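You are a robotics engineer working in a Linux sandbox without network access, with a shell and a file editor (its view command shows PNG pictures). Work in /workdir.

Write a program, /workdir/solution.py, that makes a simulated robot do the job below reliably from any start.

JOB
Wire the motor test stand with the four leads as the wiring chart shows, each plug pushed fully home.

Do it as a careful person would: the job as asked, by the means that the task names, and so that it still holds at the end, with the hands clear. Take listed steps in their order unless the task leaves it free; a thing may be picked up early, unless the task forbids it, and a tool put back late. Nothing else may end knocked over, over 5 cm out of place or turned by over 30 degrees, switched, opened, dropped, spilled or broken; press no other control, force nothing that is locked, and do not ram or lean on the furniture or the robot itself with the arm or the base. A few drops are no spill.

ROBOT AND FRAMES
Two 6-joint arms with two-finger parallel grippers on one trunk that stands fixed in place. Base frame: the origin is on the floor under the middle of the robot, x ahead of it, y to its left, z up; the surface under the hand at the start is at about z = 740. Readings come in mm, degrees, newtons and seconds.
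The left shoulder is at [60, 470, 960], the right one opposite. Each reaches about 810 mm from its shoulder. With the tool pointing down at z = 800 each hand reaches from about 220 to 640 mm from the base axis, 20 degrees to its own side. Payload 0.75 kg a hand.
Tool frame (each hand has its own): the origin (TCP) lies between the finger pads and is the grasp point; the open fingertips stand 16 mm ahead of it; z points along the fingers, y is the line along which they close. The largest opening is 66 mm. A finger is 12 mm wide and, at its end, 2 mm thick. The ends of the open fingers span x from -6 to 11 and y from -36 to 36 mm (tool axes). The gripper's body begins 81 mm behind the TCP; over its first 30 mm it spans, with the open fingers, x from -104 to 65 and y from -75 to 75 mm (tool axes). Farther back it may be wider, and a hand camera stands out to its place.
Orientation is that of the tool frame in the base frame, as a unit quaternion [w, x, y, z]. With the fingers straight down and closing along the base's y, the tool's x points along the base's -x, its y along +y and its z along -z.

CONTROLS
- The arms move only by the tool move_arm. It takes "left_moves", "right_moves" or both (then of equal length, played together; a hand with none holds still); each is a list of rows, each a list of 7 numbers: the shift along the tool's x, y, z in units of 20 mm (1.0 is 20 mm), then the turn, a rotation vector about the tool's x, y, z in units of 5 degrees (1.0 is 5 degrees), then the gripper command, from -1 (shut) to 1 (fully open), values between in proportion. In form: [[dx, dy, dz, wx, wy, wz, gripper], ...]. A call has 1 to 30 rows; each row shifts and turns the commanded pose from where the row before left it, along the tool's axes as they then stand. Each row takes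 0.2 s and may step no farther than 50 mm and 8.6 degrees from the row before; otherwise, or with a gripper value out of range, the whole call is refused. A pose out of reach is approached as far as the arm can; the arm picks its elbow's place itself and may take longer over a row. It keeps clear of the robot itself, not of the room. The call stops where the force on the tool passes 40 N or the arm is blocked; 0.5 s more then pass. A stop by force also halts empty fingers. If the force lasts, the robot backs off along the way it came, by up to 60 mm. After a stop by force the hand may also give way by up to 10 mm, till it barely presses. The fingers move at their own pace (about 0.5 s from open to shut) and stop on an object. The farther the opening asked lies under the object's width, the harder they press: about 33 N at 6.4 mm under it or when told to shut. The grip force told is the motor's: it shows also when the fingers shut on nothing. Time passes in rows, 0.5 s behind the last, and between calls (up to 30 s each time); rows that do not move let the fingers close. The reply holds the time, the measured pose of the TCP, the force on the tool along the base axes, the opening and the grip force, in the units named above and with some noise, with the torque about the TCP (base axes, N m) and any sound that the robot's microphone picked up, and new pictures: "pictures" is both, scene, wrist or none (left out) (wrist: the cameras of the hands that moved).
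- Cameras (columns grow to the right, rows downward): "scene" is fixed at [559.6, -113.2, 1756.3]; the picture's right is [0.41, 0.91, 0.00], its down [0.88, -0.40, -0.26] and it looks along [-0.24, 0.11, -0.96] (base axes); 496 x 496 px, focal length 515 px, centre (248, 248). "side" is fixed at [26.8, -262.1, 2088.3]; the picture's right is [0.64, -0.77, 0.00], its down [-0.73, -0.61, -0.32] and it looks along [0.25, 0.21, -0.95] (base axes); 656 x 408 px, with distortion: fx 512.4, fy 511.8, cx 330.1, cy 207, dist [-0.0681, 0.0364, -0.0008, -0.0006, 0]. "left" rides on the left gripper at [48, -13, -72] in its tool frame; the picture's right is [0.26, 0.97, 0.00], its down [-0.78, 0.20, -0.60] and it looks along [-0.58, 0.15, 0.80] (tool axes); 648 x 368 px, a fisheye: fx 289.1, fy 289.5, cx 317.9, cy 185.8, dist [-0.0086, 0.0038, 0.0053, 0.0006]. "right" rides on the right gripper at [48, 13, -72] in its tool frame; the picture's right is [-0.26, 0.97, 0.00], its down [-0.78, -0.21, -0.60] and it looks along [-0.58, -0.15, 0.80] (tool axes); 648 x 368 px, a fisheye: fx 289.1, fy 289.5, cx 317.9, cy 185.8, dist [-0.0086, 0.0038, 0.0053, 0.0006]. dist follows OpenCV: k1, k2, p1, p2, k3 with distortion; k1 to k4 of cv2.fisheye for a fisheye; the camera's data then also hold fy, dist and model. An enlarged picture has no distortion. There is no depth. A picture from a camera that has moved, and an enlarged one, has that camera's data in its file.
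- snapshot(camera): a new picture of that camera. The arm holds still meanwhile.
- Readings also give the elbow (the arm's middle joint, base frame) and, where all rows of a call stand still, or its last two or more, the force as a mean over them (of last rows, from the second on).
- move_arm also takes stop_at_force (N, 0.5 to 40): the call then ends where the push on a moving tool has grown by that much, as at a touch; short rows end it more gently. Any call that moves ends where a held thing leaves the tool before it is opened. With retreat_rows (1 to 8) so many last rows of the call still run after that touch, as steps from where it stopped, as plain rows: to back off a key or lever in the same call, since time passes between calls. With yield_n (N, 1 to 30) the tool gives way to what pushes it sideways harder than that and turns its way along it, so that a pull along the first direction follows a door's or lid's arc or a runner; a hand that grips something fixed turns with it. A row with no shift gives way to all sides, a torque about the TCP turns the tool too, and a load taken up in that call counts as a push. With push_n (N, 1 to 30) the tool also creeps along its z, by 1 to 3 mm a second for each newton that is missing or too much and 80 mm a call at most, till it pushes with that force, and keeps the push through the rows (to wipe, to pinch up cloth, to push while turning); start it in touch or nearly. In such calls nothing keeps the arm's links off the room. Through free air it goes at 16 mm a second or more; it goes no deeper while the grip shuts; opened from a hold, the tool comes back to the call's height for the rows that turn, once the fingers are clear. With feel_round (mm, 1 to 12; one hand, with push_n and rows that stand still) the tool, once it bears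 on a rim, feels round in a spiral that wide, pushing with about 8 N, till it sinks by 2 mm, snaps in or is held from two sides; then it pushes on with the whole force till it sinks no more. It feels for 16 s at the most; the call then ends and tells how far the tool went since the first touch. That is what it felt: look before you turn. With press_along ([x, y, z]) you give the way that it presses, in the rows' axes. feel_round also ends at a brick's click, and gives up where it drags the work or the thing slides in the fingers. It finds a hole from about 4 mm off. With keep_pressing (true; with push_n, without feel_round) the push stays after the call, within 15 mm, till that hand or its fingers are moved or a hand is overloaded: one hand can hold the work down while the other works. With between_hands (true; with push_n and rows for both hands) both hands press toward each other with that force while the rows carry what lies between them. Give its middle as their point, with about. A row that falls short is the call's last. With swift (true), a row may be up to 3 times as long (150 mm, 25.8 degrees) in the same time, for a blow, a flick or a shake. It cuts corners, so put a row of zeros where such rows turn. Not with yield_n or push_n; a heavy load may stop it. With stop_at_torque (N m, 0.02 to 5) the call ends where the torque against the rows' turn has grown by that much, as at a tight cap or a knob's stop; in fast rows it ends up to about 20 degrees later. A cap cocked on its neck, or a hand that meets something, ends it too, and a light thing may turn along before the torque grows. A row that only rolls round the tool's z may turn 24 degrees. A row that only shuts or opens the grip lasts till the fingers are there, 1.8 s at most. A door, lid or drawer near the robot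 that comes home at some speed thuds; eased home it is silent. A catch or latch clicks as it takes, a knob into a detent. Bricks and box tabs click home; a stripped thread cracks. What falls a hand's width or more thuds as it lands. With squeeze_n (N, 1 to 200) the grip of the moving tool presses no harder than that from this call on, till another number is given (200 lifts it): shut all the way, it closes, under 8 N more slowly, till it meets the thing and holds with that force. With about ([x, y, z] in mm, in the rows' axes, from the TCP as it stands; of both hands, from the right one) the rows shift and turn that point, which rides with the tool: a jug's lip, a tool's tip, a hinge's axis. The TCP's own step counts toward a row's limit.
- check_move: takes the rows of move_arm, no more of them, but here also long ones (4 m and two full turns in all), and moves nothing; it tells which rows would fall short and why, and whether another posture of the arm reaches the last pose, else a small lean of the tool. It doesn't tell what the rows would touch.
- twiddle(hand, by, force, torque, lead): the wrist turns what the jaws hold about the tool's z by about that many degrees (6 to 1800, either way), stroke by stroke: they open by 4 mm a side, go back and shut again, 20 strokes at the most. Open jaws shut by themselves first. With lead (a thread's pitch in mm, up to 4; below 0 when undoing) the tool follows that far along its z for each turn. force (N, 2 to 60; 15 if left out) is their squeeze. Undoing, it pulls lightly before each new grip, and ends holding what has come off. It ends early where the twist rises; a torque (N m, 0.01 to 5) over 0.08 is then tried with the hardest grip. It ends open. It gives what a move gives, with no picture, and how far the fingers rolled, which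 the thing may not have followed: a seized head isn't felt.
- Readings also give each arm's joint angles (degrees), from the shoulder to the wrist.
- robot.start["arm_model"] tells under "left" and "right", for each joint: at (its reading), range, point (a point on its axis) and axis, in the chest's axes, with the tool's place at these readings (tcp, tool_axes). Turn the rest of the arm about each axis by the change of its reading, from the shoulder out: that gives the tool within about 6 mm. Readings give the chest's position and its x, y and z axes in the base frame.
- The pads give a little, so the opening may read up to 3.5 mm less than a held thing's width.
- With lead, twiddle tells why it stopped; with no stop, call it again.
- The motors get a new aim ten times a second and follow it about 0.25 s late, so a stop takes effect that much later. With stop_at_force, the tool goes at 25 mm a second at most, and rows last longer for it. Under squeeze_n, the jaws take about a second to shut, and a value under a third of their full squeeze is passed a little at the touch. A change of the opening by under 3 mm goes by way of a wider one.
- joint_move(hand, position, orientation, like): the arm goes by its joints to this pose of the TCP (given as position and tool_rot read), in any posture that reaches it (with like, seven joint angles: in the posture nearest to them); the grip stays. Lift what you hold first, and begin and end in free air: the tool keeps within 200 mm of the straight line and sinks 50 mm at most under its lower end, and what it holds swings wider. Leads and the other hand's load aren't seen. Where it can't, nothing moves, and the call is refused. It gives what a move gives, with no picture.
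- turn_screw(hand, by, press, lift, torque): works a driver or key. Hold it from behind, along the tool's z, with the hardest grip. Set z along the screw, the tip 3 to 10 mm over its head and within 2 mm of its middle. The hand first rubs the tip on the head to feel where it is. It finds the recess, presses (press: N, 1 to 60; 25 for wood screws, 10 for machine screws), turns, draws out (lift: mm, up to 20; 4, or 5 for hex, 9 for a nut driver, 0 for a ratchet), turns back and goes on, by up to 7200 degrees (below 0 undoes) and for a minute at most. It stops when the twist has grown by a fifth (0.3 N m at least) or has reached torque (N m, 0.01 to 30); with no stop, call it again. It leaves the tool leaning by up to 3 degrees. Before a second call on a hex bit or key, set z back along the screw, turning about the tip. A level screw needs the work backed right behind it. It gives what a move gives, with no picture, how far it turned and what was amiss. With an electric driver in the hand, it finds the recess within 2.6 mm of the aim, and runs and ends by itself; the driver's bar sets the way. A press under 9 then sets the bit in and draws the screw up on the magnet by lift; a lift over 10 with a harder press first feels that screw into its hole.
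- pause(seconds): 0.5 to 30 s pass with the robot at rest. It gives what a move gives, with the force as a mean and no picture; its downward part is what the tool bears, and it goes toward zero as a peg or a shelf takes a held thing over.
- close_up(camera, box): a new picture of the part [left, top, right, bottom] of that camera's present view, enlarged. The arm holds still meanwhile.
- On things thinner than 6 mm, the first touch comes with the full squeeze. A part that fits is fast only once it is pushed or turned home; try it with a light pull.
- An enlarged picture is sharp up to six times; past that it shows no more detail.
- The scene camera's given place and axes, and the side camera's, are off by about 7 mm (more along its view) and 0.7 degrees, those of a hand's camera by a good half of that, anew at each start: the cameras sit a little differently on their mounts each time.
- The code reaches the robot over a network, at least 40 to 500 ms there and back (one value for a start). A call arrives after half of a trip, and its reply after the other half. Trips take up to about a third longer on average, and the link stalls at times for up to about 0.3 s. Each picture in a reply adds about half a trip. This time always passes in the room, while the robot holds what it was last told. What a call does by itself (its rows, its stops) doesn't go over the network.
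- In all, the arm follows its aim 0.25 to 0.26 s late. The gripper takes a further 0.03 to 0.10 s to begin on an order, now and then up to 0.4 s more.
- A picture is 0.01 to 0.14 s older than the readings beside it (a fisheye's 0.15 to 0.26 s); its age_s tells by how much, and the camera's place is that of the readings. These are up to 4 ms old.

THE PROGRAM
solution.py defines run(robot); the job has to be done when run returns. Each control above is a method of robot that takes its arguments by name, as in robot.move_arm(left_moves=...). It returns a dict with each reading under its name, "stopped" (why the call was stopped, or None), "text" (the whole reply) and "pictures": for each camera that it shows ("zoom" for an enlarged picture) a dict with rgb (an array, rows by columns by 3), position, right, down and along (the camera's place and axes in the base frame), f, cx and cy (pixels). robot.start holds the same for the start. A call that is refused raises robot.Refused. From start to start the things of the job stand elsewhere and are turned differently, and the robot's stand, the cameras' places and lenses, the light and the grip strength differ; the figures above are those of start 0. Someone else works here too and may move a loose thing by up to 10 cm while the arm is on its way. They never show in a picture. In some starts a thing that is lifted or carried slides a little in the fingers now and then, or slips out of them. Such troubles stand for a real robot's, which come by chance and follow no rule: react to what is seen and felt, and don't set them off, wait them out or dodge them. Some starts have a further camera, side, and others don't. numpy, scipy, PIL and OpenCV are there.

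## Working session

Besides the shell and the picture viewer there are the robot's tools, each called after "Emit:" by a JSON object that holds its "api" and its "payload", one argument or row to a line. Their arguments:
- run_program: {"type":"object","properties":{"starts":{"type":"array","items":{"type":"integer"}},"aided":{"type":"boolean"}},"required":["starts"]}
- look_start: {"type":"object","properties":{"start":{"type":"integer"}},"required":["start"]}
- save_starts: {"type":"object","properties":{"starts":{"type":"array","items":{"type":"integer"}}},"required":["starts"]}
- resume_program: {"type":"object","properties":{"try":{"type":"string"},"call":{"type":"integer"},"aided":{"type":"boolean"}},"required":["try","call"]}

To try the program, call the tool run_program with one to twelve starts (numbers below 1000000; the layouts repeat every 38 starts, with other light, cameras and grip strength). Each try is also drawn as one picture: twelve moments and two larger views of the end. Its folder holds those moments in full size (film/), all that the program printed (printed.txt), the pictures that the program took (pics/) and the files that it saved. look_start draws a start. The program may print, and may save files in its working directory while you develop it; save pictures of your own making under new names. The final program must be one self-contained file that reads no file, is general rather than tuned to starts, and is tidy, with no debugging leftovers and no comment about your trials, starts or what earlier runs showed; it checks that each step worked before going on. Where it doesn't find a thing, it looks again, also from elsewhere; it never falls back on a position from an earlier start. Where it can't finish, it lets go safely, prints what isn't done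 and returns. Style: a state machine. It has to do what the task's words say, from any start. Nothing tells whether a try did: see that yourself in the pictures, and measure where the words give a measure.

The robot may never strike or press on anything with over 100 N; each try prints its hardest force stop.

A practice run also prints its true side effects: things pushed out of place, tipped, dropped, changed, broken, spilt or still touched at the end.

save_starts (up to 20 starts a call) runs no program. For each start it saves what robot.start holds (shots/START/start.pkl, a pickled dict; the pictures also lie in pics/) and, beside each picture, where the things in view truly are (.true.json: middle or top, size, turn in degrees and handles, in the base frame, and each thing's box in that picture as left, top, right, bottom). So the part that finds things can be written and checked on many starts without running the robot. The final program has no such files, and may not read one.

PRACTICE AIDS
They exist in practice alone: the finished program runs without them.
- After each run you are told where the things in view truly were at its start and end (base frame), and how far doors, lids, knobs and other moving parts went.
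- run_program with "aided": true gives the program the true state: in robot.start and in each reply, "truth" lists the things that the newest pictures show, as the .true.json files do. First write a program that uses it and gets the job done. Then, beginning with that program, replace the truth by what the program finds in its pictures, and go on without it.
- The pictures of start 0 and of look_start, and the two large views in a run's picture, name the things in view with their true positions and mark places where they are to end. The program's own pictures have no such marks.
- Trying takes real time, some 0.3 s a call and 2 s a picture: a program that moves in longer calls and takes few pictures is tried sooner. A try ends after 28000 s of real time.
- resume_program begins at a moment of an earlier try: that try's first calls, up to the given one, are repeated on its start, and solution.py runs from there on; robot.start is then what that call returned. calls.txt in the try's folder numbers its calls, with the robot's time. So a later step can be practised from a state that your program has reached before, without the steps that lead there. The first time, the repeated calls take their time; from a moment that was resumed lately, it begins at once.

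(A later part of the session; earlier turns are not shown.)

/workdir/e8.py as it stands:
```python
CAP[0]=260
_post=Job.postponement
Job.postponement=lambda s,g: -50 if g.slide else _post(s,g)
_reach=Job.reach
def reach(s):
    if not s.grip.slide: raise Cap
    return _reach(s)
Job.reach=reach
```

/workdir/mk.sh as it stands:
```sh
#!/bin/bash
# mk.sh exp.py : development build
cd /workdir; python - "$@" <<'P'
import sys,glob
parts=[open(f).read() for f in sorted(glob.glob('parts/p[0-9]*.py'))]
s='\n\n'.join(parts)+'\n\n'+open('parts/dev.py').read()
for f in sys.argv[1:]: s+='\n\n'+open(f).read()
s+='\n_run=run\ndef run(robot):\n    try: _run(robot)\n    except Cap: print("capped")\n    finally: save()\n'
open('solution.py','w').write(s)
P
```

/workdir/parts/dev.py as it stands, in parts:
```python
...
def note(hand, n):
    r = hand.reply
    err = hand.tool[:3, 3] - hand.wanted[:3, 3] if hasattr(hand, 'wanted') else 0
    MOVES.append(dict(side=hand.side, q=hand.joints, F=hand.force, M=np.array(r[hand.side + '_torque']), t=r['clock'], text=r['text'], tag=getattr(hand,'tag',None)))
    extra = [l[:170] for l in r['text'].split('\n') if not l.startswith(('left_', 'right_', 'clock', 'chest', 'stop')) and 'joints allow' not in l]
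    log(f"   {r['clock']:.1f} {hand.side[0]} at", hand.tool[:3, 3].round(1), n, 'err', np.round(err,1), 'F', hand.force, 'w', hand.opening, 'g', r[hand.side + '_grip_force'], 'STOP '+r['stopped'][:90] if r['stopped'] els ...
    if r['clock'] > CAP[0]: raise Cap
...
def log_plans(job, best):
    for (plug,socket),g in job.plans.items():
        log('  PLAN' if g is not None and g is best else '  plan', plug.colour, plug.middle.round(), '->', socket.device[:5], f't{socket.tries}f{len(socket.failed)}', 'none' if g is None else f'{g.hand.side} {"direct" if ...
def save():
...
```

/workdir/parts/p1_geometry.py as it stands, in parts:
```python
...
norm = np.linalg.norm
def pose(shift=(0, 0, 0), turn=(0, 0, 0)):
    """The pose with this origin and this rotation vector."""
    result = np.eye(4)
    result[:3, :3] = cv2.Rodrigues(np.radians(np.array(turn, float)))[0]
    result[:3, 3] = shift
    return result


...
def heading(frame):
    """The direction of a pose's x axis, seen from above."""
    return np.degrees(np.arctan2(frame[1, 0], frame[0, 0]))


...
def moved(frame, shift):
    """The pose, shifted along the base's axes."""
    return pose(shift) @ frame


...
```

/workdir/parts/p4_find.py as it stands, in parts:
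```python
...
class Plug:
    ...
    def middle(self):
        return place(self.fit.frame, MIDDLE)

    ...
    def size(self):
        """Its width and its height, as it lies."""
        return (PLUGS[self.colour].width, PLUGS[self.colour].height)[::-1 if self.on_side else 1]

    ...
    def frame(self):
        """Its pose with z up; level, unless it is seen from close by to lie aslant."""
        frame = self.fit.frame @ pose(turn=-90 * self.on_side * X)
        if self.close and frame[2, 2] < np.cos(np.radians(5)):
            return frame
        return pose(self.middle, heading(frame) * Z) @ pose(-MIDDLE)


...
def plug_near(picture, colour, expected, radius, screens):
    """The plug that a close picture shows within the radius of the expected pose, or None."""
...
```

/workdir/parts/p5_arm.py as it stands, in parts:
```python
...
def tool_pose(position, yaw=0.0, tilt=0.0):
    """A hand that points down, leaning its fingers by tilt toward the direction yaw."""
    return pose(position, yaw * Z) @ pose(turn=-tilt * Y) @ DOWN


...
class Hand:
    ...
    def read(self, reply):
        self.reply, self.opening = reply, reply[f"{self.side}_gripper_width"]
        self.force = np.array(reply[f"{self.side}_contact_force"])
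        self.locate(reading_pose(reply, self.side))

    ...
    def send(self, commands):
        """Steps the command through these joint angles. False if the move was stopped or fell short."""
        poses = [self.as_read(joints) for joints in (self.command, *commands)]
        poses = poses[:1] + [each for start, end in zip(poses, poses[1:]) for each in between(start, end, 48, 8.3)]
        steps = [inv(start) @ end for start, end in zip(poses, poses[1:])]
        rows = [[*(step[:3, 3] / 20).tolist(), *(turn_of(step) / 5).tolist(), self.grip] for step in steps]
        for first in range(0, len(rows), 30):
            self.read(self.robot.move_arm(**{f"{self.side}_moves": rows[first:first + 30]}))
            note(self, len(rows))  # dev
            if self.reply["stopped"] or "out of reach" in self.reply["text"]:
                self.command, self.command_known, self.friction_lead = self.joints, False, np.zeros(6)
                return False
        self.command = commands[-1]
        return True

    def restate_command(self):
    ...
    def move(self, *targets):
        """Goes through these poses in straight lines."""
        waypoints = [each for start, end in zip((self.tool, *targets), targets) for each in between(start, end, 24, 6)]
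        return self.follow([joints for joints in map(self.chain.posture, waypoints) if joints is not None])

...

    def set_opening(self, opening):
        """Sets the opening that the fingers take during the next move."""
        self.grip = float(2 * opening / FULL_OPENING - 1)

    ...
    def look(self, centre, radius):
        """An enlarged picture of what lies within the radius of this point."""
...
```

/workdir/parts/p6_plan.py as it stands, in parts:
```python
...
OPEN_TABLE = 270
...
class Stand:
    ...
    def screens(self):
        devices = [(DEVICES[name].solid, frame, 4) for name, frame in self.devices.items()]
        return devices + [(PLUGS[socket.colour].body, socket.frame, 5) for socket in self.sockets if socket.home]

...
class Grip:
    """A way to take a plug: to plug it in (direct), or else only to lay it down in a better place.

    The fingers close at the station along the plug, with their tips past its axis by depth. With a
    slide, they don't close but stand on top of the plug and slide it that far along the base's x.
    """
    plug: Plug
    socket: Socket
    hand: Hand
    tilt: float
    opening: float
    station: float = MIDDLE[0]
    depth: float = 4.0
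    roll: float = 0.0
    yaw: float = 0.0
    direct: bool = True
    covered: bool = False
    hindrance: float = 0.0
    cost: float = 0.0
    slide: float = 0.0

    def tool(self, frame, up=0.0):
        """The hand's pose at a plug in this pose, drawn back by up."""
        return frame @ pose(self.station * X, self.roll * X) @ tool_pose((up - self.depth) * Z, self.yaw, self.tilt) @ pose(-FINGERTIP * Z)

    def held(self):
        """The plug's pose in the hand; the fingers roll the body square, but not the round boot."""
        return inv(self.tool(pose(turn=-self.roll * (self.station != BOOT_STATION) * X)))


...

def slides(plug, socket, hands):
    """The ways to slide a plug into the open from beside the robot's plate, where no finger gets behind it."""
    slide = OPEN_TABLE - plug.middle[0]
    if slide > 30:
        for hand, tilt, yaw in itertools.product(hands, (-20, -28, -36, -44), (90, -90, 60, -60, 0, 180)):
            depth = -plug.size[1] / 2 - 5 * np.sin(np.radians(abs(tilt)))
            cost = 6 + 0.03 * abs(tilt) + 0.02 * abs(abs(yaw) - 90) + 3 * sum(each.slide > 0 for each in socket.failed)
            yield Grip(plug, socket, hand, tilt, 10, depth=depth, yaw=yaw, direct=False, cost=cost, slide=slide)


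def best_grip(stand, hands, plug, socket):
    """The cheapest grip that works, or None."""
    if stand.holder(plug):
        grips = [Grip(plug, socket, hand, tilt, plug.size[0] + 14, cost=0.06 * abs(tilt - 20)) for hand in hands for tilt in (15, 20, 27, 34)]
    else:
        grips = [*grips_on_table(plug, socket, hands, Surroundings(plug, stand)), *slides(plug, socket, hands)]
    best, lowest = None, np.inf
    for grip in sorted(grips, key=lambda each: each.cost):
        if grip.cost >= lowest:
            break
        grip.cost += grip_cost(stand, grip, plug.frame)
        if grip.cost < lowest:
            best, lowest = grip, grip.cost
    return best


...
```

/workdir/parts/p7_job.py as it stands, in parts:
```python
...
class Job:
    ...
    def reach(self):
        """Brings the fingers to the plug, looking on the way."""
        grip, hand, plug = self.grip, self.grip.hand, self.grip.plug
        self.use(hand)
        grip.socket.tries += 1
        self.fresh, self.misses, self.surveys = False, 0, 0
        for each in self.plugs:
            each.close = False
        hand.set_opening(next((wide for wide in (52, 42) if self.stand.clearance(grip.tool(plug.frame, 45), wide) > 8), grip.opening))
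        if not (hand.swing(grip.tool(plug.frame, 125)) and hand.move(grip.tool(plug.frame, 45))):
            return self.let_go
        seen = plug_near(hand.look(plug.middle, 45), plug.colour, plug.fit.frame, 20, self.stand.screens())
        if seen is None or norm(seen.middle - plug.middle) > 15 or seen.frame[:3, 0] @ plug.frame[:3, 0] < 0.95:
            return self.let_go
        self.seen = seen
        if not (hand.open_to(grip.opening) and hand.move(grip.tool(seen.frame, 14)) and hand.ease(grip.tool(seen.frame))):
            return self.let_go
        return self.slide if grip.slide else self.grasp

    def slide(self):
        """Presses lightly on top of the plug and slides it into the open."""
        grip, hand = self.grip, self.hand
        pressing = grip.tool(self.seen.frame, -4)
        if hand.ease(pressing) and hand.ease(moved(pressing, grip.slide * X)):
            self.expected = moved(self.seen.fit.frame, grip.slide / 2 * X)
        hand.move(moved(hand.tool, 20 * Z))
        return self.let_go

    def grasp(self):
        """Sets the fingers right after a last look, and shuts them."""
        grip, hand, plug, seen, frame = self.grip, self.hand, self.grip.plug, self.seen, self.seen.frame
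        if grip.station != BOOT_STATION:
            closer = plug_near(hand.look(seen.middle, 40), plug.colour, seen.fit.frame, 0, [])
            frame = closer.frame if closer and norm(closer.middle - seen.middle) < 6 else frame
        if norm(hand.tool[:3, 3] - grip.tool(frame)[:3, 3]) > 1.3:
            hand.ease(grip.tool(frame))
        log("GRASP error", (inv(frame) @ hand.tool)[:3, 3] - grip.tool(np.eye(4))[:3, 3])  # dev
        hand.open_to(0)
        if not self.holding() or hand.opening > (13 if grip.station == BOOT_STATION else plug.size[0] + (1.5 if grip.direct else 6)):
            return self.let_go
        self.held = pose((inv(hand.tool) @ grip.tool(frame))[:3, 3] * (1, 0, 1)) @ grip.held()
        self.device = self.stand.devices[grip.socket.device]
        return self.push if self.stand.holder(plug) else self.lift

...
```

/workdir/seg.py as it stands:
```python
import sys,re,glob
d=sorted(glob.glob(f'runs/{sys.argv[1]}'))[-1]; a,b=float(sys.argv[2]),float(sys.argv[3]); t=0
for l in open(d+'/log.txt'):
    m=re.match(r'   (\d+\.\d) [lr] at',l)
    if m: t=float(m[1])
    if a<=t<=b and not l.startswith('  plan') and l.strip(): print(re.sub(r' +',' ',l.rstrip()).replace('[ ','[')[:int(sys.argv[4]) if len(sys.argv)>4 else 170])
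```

Emit:
{"api": "run_program", "payload": {
  "starts": [4,5,11,15]
}}

```text
start 4: the program ran to its end; ended at 263 s after 177 calls; force stops 6, the hardest at 45 N; side effects: none; picture: runs/025_start4/film.png
truly, at the start (base frame, mm): orange lead middle [369.0, -143.0, 745.0]; orange plug middle [360.0, 60.0, 750.0], turned 2.0 degrees; orange plug middle [375.0, -346.0, 750.0], turned -178.0 degrees; grey lead middle [361.0, 162.0, 745.0]; grey plug middle [425.0, 331.0, 748.0], turned -16.0 degrees; grey plug middle [255.0, 17.0, 749.0], turned 136.0 degrees; yellow lead middle [323.0, -14.0, 743.0]; yellow plug middle [294.0, 237.0, 748.0], turned 6.0 degrees; yellow plug middle [348.0, -266.0, 748.0], turned -174.0 degrees; green lead middle [239.0, 35.0, 743.0]; green plug middle [289.0, 343.0, 747.0], turned -9.0 degrees; green plug middle [186.0, -273.0, 747.0], turned 171.0 degrees
truly, at the end (base frame, mm): orange lead middle [370.0, -143.0, 745.0]; orange plug middle [360.0, 60.0, 750.0], turned 2.0 degrees; orange plug middle [376.0, -346.0, 750.0], turned -180.0 degrees; grey lead middle [361.0, 162.0, 745.0]; grey plug middle [425.0, 331.0, 748.0], turned -16.0 degrees; grey plug middle [255.0, 17.0, 749.0], turned 136.0 degrees; yellow lead middle [323.0, -14.0, 743.0]; yellow plug middle [294.0, 237.0, 748.0], turned 6.0 degrees; yellow plug middle [348.0, -266.0, 748.0], turned -174.0 degrees; green lead middle [242.0, 38.0, 743.0]; green plug middle [289.0, 347.0, 747.0], turned -9.0 degrees; green plug middle [197.0, -271.0, 747.0], turned 173.0 degrees
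capped

start 5: the program ran to its end; ended at 240 s after 169 calls; force stops 5, the hardest at 44 N; side effects: none; picture: runs/025_start5/film.png
truly, at the start (base frame, mm): orange lead middle [365.0, 55.0, 746.0]; orange plug middle [395.0, 255.0, 750.0], turned -6.0 degrees; orange plug middle [313.0, -141.0, 751.0], turned 162.0 degrees; grey lead middle [425.0, 141.0, 744.0]; grey plug middle [408.0, 323.0, 748.0], turned 5.0 degrees; grey plug middle [439.0, -41.0, 748.0], turned -175.0 degrees; yellow lead middle [340.0, -81.0, 743.0]; yellow plug middle [291.0, 167.0, 748.0], turned 11.0 degrees; yellow plug middle [387.0, -329.0, 748.0], turned -169.0 degrees; green lead middle [242.0, 56.0, 743.0]; green plug middle [292.0, 365.0, 747.0], turned -9.0 degrees; green plug middle [189.0, -252.0, 747.0], turned 171.0 degrees; wiring chart middle [732.0, 71.0, 873.0], turned -89.0 degrees
truly, at the end (base frame, mm): orange lead middle [365.0, 55.0, 746.0]; orange plug middle [395.0, 255.0, 750.0], turned -6.0 degrees; orange plug middle [313.0, -141.0, 751.0], turned 162.0 degrees; grey lead middle [425.0, 141.0, 744.0]; grey plug middle [408.0, 323.0, 748.0], turned 5.0 degrees; grey plug middle [439.0, -41.0, 748.0], turned -175.0 degrees; yellow lead middle [343.0, -80.0, 743.0]; yellow plug middle [291.0, 167.0, 748.0], turned 11.0 degrees; yellow plug middle [393.0, -328.0, 748.0], turned -175.0 degrees; green lead middle [244.0, 58.0, 743.0]; green plug middle [292.0, 366.0, 747.0], turned -9.0 degrees; green plug middle [185.0, -249.0, 747.0], turned 166.0 degrees; wiring chart middle [732.0, 71.0, 873.0], turned -89.0 degrees
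capped

start 11: the program ran to its end; ended at 262 s after 190 calls; force stops 4, the hardest at 44 N; side effects: none; picture: runs/025_start11/film.png
truly, at the start (base frame, mm): orange lead middle [371.0, -156.0, 746.0]; orange plug middle [357.0, 46.0, 751.0], turned 5.0 degrees; orange plug middle [369.0, -359.0, 750.0], turned 178.0 degrees; grey lead middle [386.0, 87.0, 744.0]; grey plug middle [345.0, 262.0, 748.0], turned 5.0 degrees; grey plug middle [427.0, -89.0, 748.0], turned -176.0 degrees; yellow lead middle [377.0, 15.0, 745.0]; yellow plug middle [426.0, 263.0, 748.0], turned -12.0 degrees; yellow plug middle [327.0, -233.0, 748.0], turned 169.0 degrees; green lead middle [204.0, 36.0, 743.0]; green plug middle [204.0, 348.0, 747.0], turned 0.0 degrees; green plug middle [200.0, -277.0, 747.0], turned 180.0 degrees; wiring chart middle [724.0, 30.0, 873.0], turned -89.0 degrees
truly, at the end (base frame, mm): orange lead middle [371.0, -156.0, 746.0]; orange plug middle [357.0, 46.0, 751.0], turned 5.0 degrees; orange plug middle [369.0, -359.0, 750.0], turned 178.0 degrees; grey lead middle [386.0, 87.0, 744.0]; grey plug middle [345.0, 262.0, 748.0], turned 5.0 degrees; grey plug middle [427.0, -89.0, 748.0], turned -176.0 degrees; yellow lead middle [377.0, 15.0, 745.0]; yellow plug middle [426.0, 263.0, 748.0], turned -12.0 degrees; yellow plug middle [327.0, -233.0, 748.0], turned 169.0 degrees; green lead middle [205.0, 37.0, 743.0]; green plug middle [204.0, 349.0, 747.0], turned 0.0 degrees; green plug middle [201.0, -276.0, 747.0], turned 178.0 degrees
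capped

start 15: the program ran to its end; ended at 260 s after 146 calls; force stops 2, the hardest at 46 N; side effects: none; picture: runs/025_start15/film.png
truly, at the start (base frame, mm): orange lead middle [445.0, -61.0, 745.0]; orange plug middle [450.0, 142.0, 750.0], turned -2.0 degrees; orange plug middle [437.0, -264.0, 750.0], turned 178.0 degrees; grey lead middle [363.0, 266.0, 744.0]; grey plug middle [360.0, 449.0, 748.0], turned 1.0 degrees; grey plug middle [364.0, 84.0, 748.0], turned -179.0 degrees; yellow lead middle [254.0, -122.0, 743.0]; yellow plug middle [197.0, 125.0, 748.0], turned 14.0 degrees; yellow plug middle [307.0, -369.0, 748.0], turned -167.0 degrees; green lead middle [211.0, 81.0, 743.0]; green plug middle [192.0, 393.0, 747.0], turned 3.0 degrees; green plug middle [226.0, -231.0, 747.0], turned -177.0 degrees; wiring chart middle [722.0, 24.0, 873.0], turned -89.0 degrees
truly, at the end (base frame, mm): orange lead middle [445.0, -61.0, 745.0]; orange plug middle [450.0, 142.0, 750.0], turned -2.0 degrees; orange plug middle [437.0, -264.0, 750.0], turned 178.0 degrees; grey lead middle [363.0, 266.0, 744.0]; grey plug middle [360.0, 449.0, 748.0], turned 1.0 degrees; grey plug middle [364.0, 84.0, 748.0], turned -179.0 degrees; yellow lead middle [254.0, -122.0, 743.0]; yellow plug middle [197.0, 125.0, 748.0], turned 14.0 degrees; yellow plug middle [307.0, -369.0, 748.0], turned -167.0 degrees; green lead middle [212.0, 81.0, 743.0]; green plug middle [190.0, 393.0, 747.0], turned 7.0 degrees; green plug middle [226.0, -231.0, 747.0], turned -177.0 degrees
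capped
```

```bash
cd /workdir; python seg.py 025_start5 75 135 230
```

```text
 75.7 r at [309.7 -371.4 1067. ] 4 err [-0.1 -1.4 -1.6] F [-7.6 -1.9 -5.1] w 65.9 g 0.0
PLUGS
 green [292.96 359.72 744.31] 81 0.99
 yellow [297.39 162.16 745.66] 101 0.98
 orange [322.48 -131.46 750.05] -108 0.98
 green [186.58 -247.36 746.99] -100 0.98
 yellow [390.75 -326.15 748.19] -79 0.97
 orange [400.6 252.94 749.47] 85 0.98
 grey [444.55 -33.26 752.62] -87 0.83
 grey [411.39 318.69 742.17] 95 0.88
STATE choose
 PLAN green [187. -247. 747.] -> motor t0f0 right SLIDE st -17.0 op 10 dep -10.5 roll 0.0 tilt -44 yaw 90 hind 0.0 cost 12.4 post -50.0
STATE approach
 79.1 r at [198.9 -223.6 947. ] 9 err [0.9 3.6 3.1] F [1.2 2.2 4.4] w 65.9 g 0.1
 [27] green 0.62: share 0.53 n 187 cost 0.4 [191.3 -264.1 744.1] hd -99.4 [-1.1 -0.8]
STATE choose
 PLAN green [194. -247. 744.] -> motor t0f0 right SLIDE st -17.0 op 10 dep -10.5 roll 0.0 tilt -44 yaw 90 hind 0.0 cost 7.8 post -50.0 close
STATE reach
 82.6 r at [205.9 -247.7 891.4] 12 err [0.9 1.4 0.5] F [0.8 1.3 2.7] w 51.8 g 0.0
 84.0 r at [204.7 -248.7 812.9] 4 err [-0.4 0.4 2. ] F [1.9 1.6 3.6] w 51.8 g 0.2
 [28] green 0.93: share 0.88 n 332 cost 0.1 [194. -266.5 742.5] hd -100.2 [-0.3 -0.9]
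 85.3 r at [204.6 -248.4 811. ] 1 err [-0.4 0.7 0.2] F [0.7 0.3 2. ] w 9.0 g 0.1
 86.3 r at [207.5 -251.7 780.3] 2 err [-0.4 0. 2.1] F [-6.1 -3.2 3.7] w 9.0 g 0.0
 88.1 r at [208. -251.4 767.3] 6 err [0. 0.4 3.1] F [-4.8 -5.5 15.9] w 9.0 g 0.1
STATE slide
 89.6 r at [208. -251.1 766.9] 4 err [0.1 0.6 6.7] F [-6.4 -9.2 29.4] w 9.0 g 0.0
 93.8 r at [263.2 -246.7 753.7] 18 err [-20.6 5.1 -6.5] F [-21.5 -6.2 18.8] w 8.3 g 0.1
 94.6 r at [280.7 -253.8 763.7] 1 err [17.5 -7.2 -10. ] F [1.2 0.6 -5.7] w 9.0 g 0.0
STATE let_go
 95.4 r at [281. -253.9 764. ] 1 err [17.8 -7.3 -9.7] F [1.5 0.1 -6.2] w 9.0 g 0.2
 97.5 r at [291.6 -255.8 889.6] 7 err [-0.4 0. -0.4] F [-2. -0.1 -4.8] w 9.0 g 0.0
STATE approach
 100.1 r at [250.5 -232.4 942.1] 10 err [1.2 -0.8 2.9] F [6.9 7.5 0.8] w 65.9 g 0.1
 [29] green 0.97: share 0.95 n 199 cost 0.2 [198.4 -265.6 746.6] hd -98.8 [-0.4 -1.4]
STATE choose
 PLAN green [201. -249. 746.] -> motor t1f1 right SLIDE st -17.0 op 10 dep -8.7 roll 0.0 tilt -20 yaw 90 hind 0.0 cost 9.6 post -50.0 close
STATE reach
 103.0 r at [206.8 -248.3 896.5] 9 err [0.4 1.4 1.6] F [5.8 6.2 -1. ] w 51.8 g 0.1
 104.4 r at [207.1 -249.2 815.7] 4 err [0.7 0.4 0.8] F [0.9 2.6 3.4] w 51.8 g 0.0
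 [30] green 1.00: share 0.93 n 315 cost 0.1 [198.5 -267.1 743.1] hd -99.8 [0.6 -0.7]
 106.3 r at [207. -249.8 814.1] 1 err [0.6 -0.1 -0.8] F [0.9 2.1 0.4] w 10.1 g 0.1
 107.3 r at [206.4 -249.8 783. ] 2 err [-0.3 1.5 2.4] F [1.2 2.1 3.4] w 10.1 g 0.1
 109.1 r at [206. -250.5 769.4] 6 err [-0.8 0.7 2.7] F [-2.5 -1.1 17.4] w 10.1 g 0.0
STATE slide
 110.5 r at [206.4 -250.3 769.1] 4 err [-0.4 0.9 6.4] F [-2.6 -6.1 37.3] w 10.1 g 0.1
 111.7 r at [206.3 -249.6 769.5] 16 err [-69.5 1.6 6.8] F [2.2 2.3 4.3] w 10.1 g 0.1 STOP stopped in row 3 (right hand): the force on the tool passed its limit at 43 N (the reading
 112.5 r at [207.1 -249.4 788.2] 1 err [0.8 0.3 -1.2] F [2. 0.9 -5.5] w 10.1 g 0.0
STATE let_go
 113.4 r at [207.3 -249.3 788.9] 1 err [1. 0.4 -0.6] F [1.9 2.1 -6.5] w 10.1 g 0.0
 115.0 r at [208.9 -252.5 887.4] 5 err [-3.7 -2.3 -2.6] F [-2.1 -0.4 -6.3] w 10.1 g 0.0
STATE approach
 115.8 r at [209.2 -252.5 889. ] restated err [-3.4 -2.3 -1. ] F [-6.4 -5.7 -0.8] w 10.1 g 0.1
 118.4 r at [213.6 -232. 938.9] 10 err [0.1 -2.7 -4.3] F [-0.7 -0.1 -5.1] w 65.9 g 0.1
 [31] green 0.99: share 0.95 n 178 cost 0.0 [197.4 -264.8 746.4] hd -98.8 [0.8 -1.4]
STATE choose
 PLAN green [200. -248. 746.] -> motor t2f2 right SLIDE st -17.0 op 10 dep -8.7 roll 0.0 tilt -20 yaw 90 hind 0.0 cost 12.6 post -50.0 close
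STATE reach
 121.4 r at [206.8 -245.9 896.5] 10 err [1.5 2.9 1.7] F [1.6 1.5 2.9] w 51.8 g 0.1
 122.8 r at [204.7 -248.6 815.5] 4 err [-0.7 0.2 0.7] F [0.5 2.4 3.1] w 51.8 g 0.1
 [32] green 0.93: share 0.94 n 322 cost 0.1 [198.3 -266.7 741.4] hd -99.4 [0.8 -0.8]
 124.1 r at [204.9 -248.8 813.9] 1 err [-0.5 -0. -0.9] F [1.7 3.8 1.8] w 10.1 g 0.1
 125.1 r at [206.7 -250.3 779.3] 2 err [0.3 0.5 0.4] F [1.3 1.9 3.7] w 10.1 g 0.2
 126.8 r at [207.4 -250.4 769.4] 5 err [0.9 0.4 4.5] F [0.6 -0.2 18.6] w 10.1 g 0.3
STATE slide
 128.0 r at [207.4 -250. 769.6] 4 err [0.9 0.8 8.7] F [1.3 0. 4.4] w 10.1 g 0.1 STOP stopped in row 4 (right hand): the force on the tool passed its limit at 40 N (the reading
 128.8 r at [206.5 -251. 786.7] 1 err [-0.9 -1. -2.9] F [-1.1 -0.6 -5.3] w 10.1 g 0.0
STATE let_go
 129.7 r at [206.7 -251. 787.4] 1 err [-0.7 -1. -2.2] F [-1.2 0.4 -6.1] w 10.1 g 0.0
 131.5 r at [211. -253.8 889.7] 6 err [-1. -1.8 -0.3] F [-1.4 0.3 -6.4] w 10.1 g 0.0
STATE approach
 132.3 r at [211.2 -253.8 889.9] restated err [-0.8 -1.8 -0.1] F [-1.9 -2. -1.7] w 10.1 g 0.1
 135.0 r at [210.6 -229.4 939.1] 10 err [-1.7 -1. -4. ] F [0. 0.1 -5.6] w 65.9 g 0.1
 [33] green 0.96: share 0.95 n 180 cost 0.0 [197.4 -263.7 746.5] hd -98.7 [1. -1.1]
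STATE choose
 PLAN green [200. -247. 746.] -> motor t3f3 right SLIDE st -17.0 op 10 dep -8.7 roll 0.0 tilt -20 yaw 90 hind 0.0 cost 15.6 post -50.0 close
STATE reach
```

```bash
cd /workdir; python seg.py 025_start15 75 125 230
```

```text
 76.8 l at [312.2 120.5 1068.4] 4 err [2.4 0.5 -0.2] F [-8.9 9.2 -5.3] w 66.0 g 0.0
 80.3 l at [341.8 368.4 1058.1] 7 err [-2.2 -1.6 -1.2] F [5.8 -3.3 2.2] w 66.0 g 0.0
 83.0 l at [310.7 371.4 1069.8] 3 err [0.9 1.4 1.2] F [-7.6 1.1 -4. ] w 66.0 g 0.0
 85.3 l at [310.4 371.4 1068.7] 1 err [0.6 1.4 0.1] F [-1.4 1.7 1.3] w 66.0 g 0.0
 87.7 r at [339.6 -118. 1055.4] 7 err [-4.4 2. -3.9] F [-5.6 -9.2 -4.9] w 66.0 g 0.1
 90.5 r at [312.3 -120.7 1068.8] 3 err [2.5 -0.7 0.2] F [-8.6 -10.2 -5.9] w 66.0 g 0.0
 93.9 r at [341.4 -368. 1058.2] 7 err [-2.6 2. -1. ] F [6.1 2.3 3.4] w 66.0 g 0.0
 96.8 r at [310.7 -370.8 1068.7] 3 err [0.9 -0.8 0.1] F [-7.3 -1.4 -4.6] w 66.0 g 0.0
PLUGS
 green [232. -228.58 738.1 ] -88 1.00
 yellow [310.29 -369.47 746.02] -78 0.99
 green [203.1 386.3 745.2] 93 0.97
 orange [456.99 133.14 748.09] 88 0.99
 yellow [205.99 118.35 747.35] 104 0.98
 orange [442.63 -265.78 749.71] -93 0.99
 grey [372.51 87.08 742.53] -89 0.84
 grey [372.83 441.09 741.5 ] 91 0.79
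STATE choose
 PLAN green [232. -229. 738.] -> motor t0f0 right SLIDE st -17.0 op 10 dep -8.7 roll 0.0 tilt -20 yaw 90 hind 0.0 cost 6.6 post -50.0
STATE approach
 101.5 r at [246. -208.6 937.5] 8 err [0.6 1.1 2.4] F [1.2 0.6 3.5] w 66.0 g 0.1
 [26] green 0.99: share 0.95 n 184 cost 0.7 [231.7 -242.3 745.1] hd -87.7 [0.4 -1.6]
STATE choose
 PLAN green [203. 386. 745.] -> servo t0f0 left SLIDE st -17.0 op 10 dep -8.7 roll 0.0 tilt -20 yaw -90 hind 0.0 cost 6.6 post -50.0
STATE approach
 105.1 r at [308.3 -369.1 1065.6] 8 err [-1.5 0.9 -3. ] F [-0.7 0.6 -4.5] w 66.0 g 0.0
 107.0 l at [226.8 374. 943.6] 5 err [3.7 -0.6 1.5] F [5.9 -2.7 0.9] w 66.0 g 0.0
 [27] green 0.99: share 0.92 n 164 cost 0.0 [201.6 402.7 746.7] hd 92.6 [0.3 -1.1]
STATE choose
 PLAN yellow [206. 118. 747.] -> servo t0f0 left SLIDE st -17.0 op 10 dep -9.7 roll 0.0 tilt -20 yaw -90 hind 0.0 cost 6.6 post -50.0
STATE approach
 110.6 l at [209.5 96.5 944.4] 8 err [-5.4 -0.5 0.1] F [-4.7 9.1 -2.2] w 66.0 g 0.0
 [28] yellow 0.94: share 0.92 n 170 cost 0.1 [201.7 133.1 747.5] hd 103.8 [-0.7 -0.4]
STATE choose
 PLAN green [202. 386. 746.] -> servo t0f0 left SLIDE st -17.0 op 10 dep -8.7 roll 0.0 tilt -20 yaw -90 hind 0.0 cost 6.6 post -50.0 close
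STATE reach
 114.8 l at [207.5 383. 896.4] 11 err [-0.3 -3. 1.4] F [5.7 -1.7 -1.8] w 52.0 g 0.1
 116.6 l at [210.4 384.5 814.6] 4 err [2.5 -1.5 -0.4] F [1.9 -0.1 3.9] w 52.0 g 0.1
 [29] green 0.99: share 0.94 n 288 cost 0.0 [201.8 404.4 746. ] hd 92.7 [0.3 -0.4]
 118.9 l at [210. 384.5 814. ] 1 err [2.1 -1.5 -1. ] F [0.5 -0.9 1.6] w 10.2 g 0.1
 120.2 l at [207.6 386.8 784.5] 2 err [-0.4 -0.9 0.9] F [1. -1.3 3.1] w 10.2 g 0.0
 122.3 l at [208.7 387.5 769.9] 5 err [0.6 -0.2 0.3] F [-5.2 -0.3 3.8] w 10.2 g 0.1
STATE slide
 123.9 l at [208.9 387.7 769.3] 3 err [0.9 0.1 3.7] F [2.7 1.1 24.7] w 10.2 g 0.1
```

```bash
cd /workdir; python - <<'E'
p=open('parts/p6_plan.py').read()
p=p.replace('''    The fingers close at the station along the plug, with their tips past its axis by depth. With a
    slide, they don't close but stand on top of the plug and slide it that far along the base's x.
    """''','''    The fingers close at the station along the plug, with their tips past its axis by depth. A rake
    is no grip: the shut fingers come down aside of the cable, to draw it away from the robot's plate.
    """''')
p=p.replace("    slide: float = 0.0\n",'''    aside: float = 0.0

    @property
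    def rakes(self):
        return self.aside != 0
''')
p=p.replace("return frame @ pose(self.station * X, self.roll * X) @ tool_pose(","return frame @ pose((self.station, self.aside, 0), self.roll * X) @ tool_pose(")
old=p[p.index("def slides("):p.index("def best_grip(")]
new='''def rakes(plug, socket, hands):
    """The ways to rake a plug that lies along the robot's plate into the open, by its cable."""
    if plug.middle[0] < OPEN_TABLE - 35 and abs(plug.frame[0, 1]) > 0.6 and plug.frame[2, 2] > 0.99:
        for hand, tilt, station, gap in itertools.product(hands, (-20, -28, -36), (-46, -70, -100, -130, -170), (13, 17, 22)):
            tried = sum(each.rakes and each.station <= station for each in socket.failed)
            cost = 6 + 0.03 * abs(tilt) + 0.025 * abs(station + 46) + max(0, 13 - station / 20 - gap) / 3 + 3 * tried
            yield Grip(plug, socket, hand, tilt, 8, station, plug.size[1] / 2 - 10, yaw=-heading(plug.frame), direct=False,
                       cost=cost, aside=-gap * np.sign(plug.frame[0, 1]))


'''
p=p.replace(old,new).replace("*slides(plug","*rakes(plug")
open('parts/p6_plan.py','w').write(p)

p=open('parts/p5_arm.py').read()
p=p.replace('''                self.command, self.command_known, self.friction_lead = self.joints, False, np.zeros(6)
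                return False
        self.command = commands[-1]
        return True
''','''                self.forget_command()
                return False
        self.command = commands[-1]
        return True

    def forget_command(self):
        self.command, self.command_known, self.friction_lead = self.joints, False, np.zeros(6)
''')
p=p.replace('''    def set_opening(self, opening):''','''    def wipe(self, shift):
        """Sets the fingertips lightly on the table just below them, and draws them along it."""
        back, count = self.tool[:3, :3].T, int(min(norm(shift) / 8, 20)) + 1
        rows = [[*(back @ step / 20).tolist(), 0, 0, 0, self.grip] for step in [0 * X] * 8 + [shift / count] * count]
        self.read(self.robot.move_arm(**{f"{self.side}_moves": rows}, push_n=2, press_along=(back @ -Z).tolist()))
        note(self, "wipe")  # dev
        self.forget_command()

    def set_opening(self, opening):''')
open('parts/p5_arm.py','w').write(p)

p=open('parts/p7_job.py').read()
old=p[p.index("    def slide(self):"):p.index("    def grasp(self):")]
new='''    def rake(self):
        """Draws the cable, and the plug with it, away from the robot's plate."""
        shift = (OPEN_TABLE - self.hand.tool[0, 3]) * X
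        self.hand.wipe(shift)
        self.hand.move(moved(self.hand.tool, 25 * Z - 5 * X))
        self.expected = moved(self.expected, shift / 3)
        return self.let_go

'''
p=p.replace(old,new).replace("return self.slide if grip.slide else self.grasp","return self.rake if grip.rakes else self.grasp")
p=p.replace('''        seen = plug_near(hand.look(plug.middle, 45), plug.colour, plug.fit.frame, 20, self.stand.screens())
        if seen is None or''','''        seen = plug if grip.rakes else plug_near(hand.look(plug.middle, 45), plug.colour, plug.fit.frame, 20, self.stand.screens())
        if seen is None or''')
open('parts/p7_job.py','w').write(p)
p=open('parts/dev.py').read()
p=p.replace('''"SLIDE" if g.slide else''','''"RAKE%d"%g.aside if g.rakes else''')
open('parts/dev.py','w').write(p)
E
sed -i 's/g.slide/g.rakes/; s/grip.slide/grip.rakes/; s/260/190/' e8.py
./mk.sh e8.py; python -c "import solution"
```

```text
(no output)
```

Emit:
{"api": "run_program", "payload": {
  "starts": [4,5,11,15]
}}

```text
start 4: the program ran to its end; ended at 140 s after 92 calls; force stops 0; side effects: none; picture: runs/026_start4/film.png
truly, at the start (base frame, mm): orange lead middle [369.0, -143.0, 745.0]; orange plug middle [360.0, 60.0, 750.0], turned 2.0 degrees; orange plug middle [375.0, -346.0, 750.0], turned -178.0 degrees; grey lead middle [361.0, 162.0, 745.0]; grey plug middle [425.0, 331.0, 748.0], turned -16.0 degrees; grey plug middle [255.0, 17.0, 749.0], turned 136.0 degrees; yellow lead middle [323.0, -14.0, 743.0]; yellow plug middle [294.0, 237.0, 748.0], turned 6.0 degrees; yellow plug middle [348.0, -266.0, 748.0], turned -174.0 degrees; green lead middle [239.0, 35.0, 743.0]; green plug middle [289.0, 343.0, 747.0], turned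 -9.0 degrees; green plug middle [186.0, -273.0, 747.0], turned 171.0 degrees
truly, at the end (base frame, mm): orange lead middle [369.0, -143.0, 745.0]; orange plug middle [360.0, 60.0, 750.0], turned 2.0 degrees; orange plug middle [375.0, -346.0, 750.0], turned -178.0 degrees; grey lead middle [361.0, 162.0, 745.0]; grey plug middle [425.0, 331.0, 748.0], turned -16.0 degrees; grey plug middle [258.0, 14.0, 749.0], turned 139.0 degrees; yellow lead middle [323.0, -14.0, 743.0]; yellow plug middle [294.0, 237.0, 748.0], turned 6.0 degrees; yellow plug middle [348.0, -266.0, 748.0], turned -174.0 degrees; green lead middle [252.0, 32.0, 743.0]; green plug middle [288.0, 341.0, 747.0], turned -9.0 degrees; green plug middle [204.0, -271.0, 747.0], turned 154.0 degrees
capped

start 5: the program ran to its end; ended at 138 s after 96 calls; force stops 0; side effects: none; picture: runs/026_start5/film.png
truly, at the start (base frame, mm): orange lead middle [365.0, 55.0, 746.0]; orange plug middle [395.0, 255.0, 750.0], turned -6.0 degrees; orange plug middle [313.0, -141.0, 751.0], turned 162.0 degrees; grey lead middle [425.0, 141.0, 744.0]; grey plug middle [408.0, 323.0, 748.0], turned 5.0 degrees; grey plug middle [439.0, -41.0, 748.0], turned -175.0 degrees; yellow lead middle [340.0, -81.0, 743.0]; yellow plug middle [291.0, 167.0, 748.0], turned 11.0 degrees; yellow plug middle [387.0, -329.0, 748.0], turned -169.0 degrees; green lead middle [242.0, 56.0, 743.0]; green plug middle [292.0, 365.0, 747.0], turned -9.0 degrees; green plug middle [189.0, -252.0, 747.0], turned 171.0 degrees; wiring chart middle [732.0, 71.0, 873.0], turned -89.0 degrees
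truly, at the end (base frame, mm): orange lead middle [365.0, 55.0, 746.0]; orange plug middle [395.0, 255.0, 750.0], turned -6.0 degrees; orange plug middle [313.0, -141.0, 751.0], turned 162.0 degrees; grey lead middle [425.0, 141.0, 744.0]; grey plug middle [408.0, 323.0, 748.0], turned 5.0 degrees; grey plug middle [439.0, -41.0, 748.0], turned -175.0 degrees; yellow lead middle [340.0, -81.0, 743.0]; yellow plug middle [291.0, 167.0, 748.0], turned 11.0 degrees; yellow plug middle [387.0, -329.0, 748.0], turned -169.0 degrees; green lead middle [256.0, 58.0, 743.0]; green plug middle [293.0, 367.0, 747.0], turned -9.0 degrees; green plug middle [201.0, -243.0, 747.0], turned 151.0 degrees; wiring chart middle [732.0, 71.0, 873.0], turned -89.0 degrees
capped

start 11: the program ran to its end; ended at 153 s after 104 calls; force stops 0; side effects: none; picture: runs/026_start11/film.png
truly, at the start (base frame, mm): orange lead middle [371.0, -156.0, 746.0]; orange plug middle [357.0, 46.0, 751.0], turned 5.0 degrees; orange plug middle [369.0, -359.0, 750.0], turned 178.0 degrees; grey lead middle [386.0, 87.0, 744.0]; grey plug middle [345.0, 262.0, 748.0], turned 5.0 degrees; grey plug middle [427.0, -89.0, 748.0], turned -176.0 degrees; yellow lead middle [377.0, 15.0, 745.0]; yellow plug middle [426.0, 263.0, 748.0], turned -12.0 degrees; yellow plug middle [327.0, -233.0, 748.0], turned 169.0 degrees; green lead middle [204.0, 36.0, 743.0]; green plug middle [204.0, 348.0, 747.0], turned 0.0 degrees; green plug middle [200.0, -277.0, 747.0], turned 180.0 degrees; wiring chart middle [724.0, 30.0, 873.0], turned -89.0 degrees
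truly, at the end (base frame, mm): orange lead middle [371.0, -156.0, 746.0]; orange plug middle [357.0, 46.0, 751.0], turned 5.0 degrees; orange plug middle [369.0, -359.0, 750.0], turned 178.0 degrees; grey lead middle [386.0, 87.0, 744.0]; grey plug middle [345.0, 262.0, 748.0], turned 5.0 degrees; grey plug middle [427.0, -89.0, 748.0], turned -176.0 degrees; yellow lead middle [377.0, 15.0, 745.0]; yellow plug middle [426.0, 263.0, 748.0], turned -12.0 degrees; yellow plug middle [327.0, -233.0, 748.0], turned 169.0 degrees; green lead middle [232.0, 36.0, 743.0]; green plug middle [274.0, 342.0, 747.0], turned -14.0 degrees; green plug middle [281.0, -265.0, 747.0], turned -158.0 degrees; wiring chart middle [724.0, 30.0, 873.0], turned -89.0 degrees
capped

start 15: the program ran to its end; ended at 191 s after 104 calls; force stops 0; side effects: none; picture: runs/026_start15/film.png
truly, at the start (base frame, mm): orange lead middle [445.0, -61.0, 745.0]; orange plug middle [450.0, 142.0, 750.0], turned -2.0 degrees; orange plug middle [437.0, -264.0, 750.0], turned 178.0 degrees; grey lead middle [363.0, 266.0, 744.0]; grey plug middle [360.0, 449.0, 748.0], turned 1.0 degrees; grey plug middle [364.0, 84.0, 748.0], turned -179.0 degrees; yellow lead middle [254.0, -122.0, 743.0]; yellow plug middle [197.0, 125.0, 748.0], turned 14.0 degrees; yellow plug middle [307.0, -369.0, 748.0], turned -167.0 degrees; green lead middle [211.0, 81.0, 743.0]; green plug middle [192.0, 393.0, 747.0], turned 3.0 degrees; green plug middle [226.0, -231.0, 747.0], turned -177.0 degrees; wiring chart middle [722.0, 24.0, 873.0], turned -89.0 degrees
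truly, at the end (base frame, mm): orange lead middle [445.0, -61.0, 745.0]; orange plug middle [450.0, 142.0, 750.0], turned -2.0 degrees; orange plug middle [437.0, -264.0, 750.0], turned 178.0 degrees; grey lead middle [363.0, 266.0, 744.0]; grey plug middle [360.0, 449.0, 748.0], turned 1.0 degrees; grey plug middle [364.0, 84.0, 748.0], turned -179.0 degrees; yellow lead middle [254.0, -122.0, 743.0]; yellow plug middle [197.0, 125.0, 748.0], turned 15.0 degrees; yellow plug middle [307.0, -369.0, 748.0], turned -167.0 degrees; green lead middle [227.0, 83.0, 743.0]; green plug middle [235.0, 393.0, 747.0], turned 9.0 degrees; green plug middle [226.0, -229.0, 747.0], turned -177.0 degrees
capped
```

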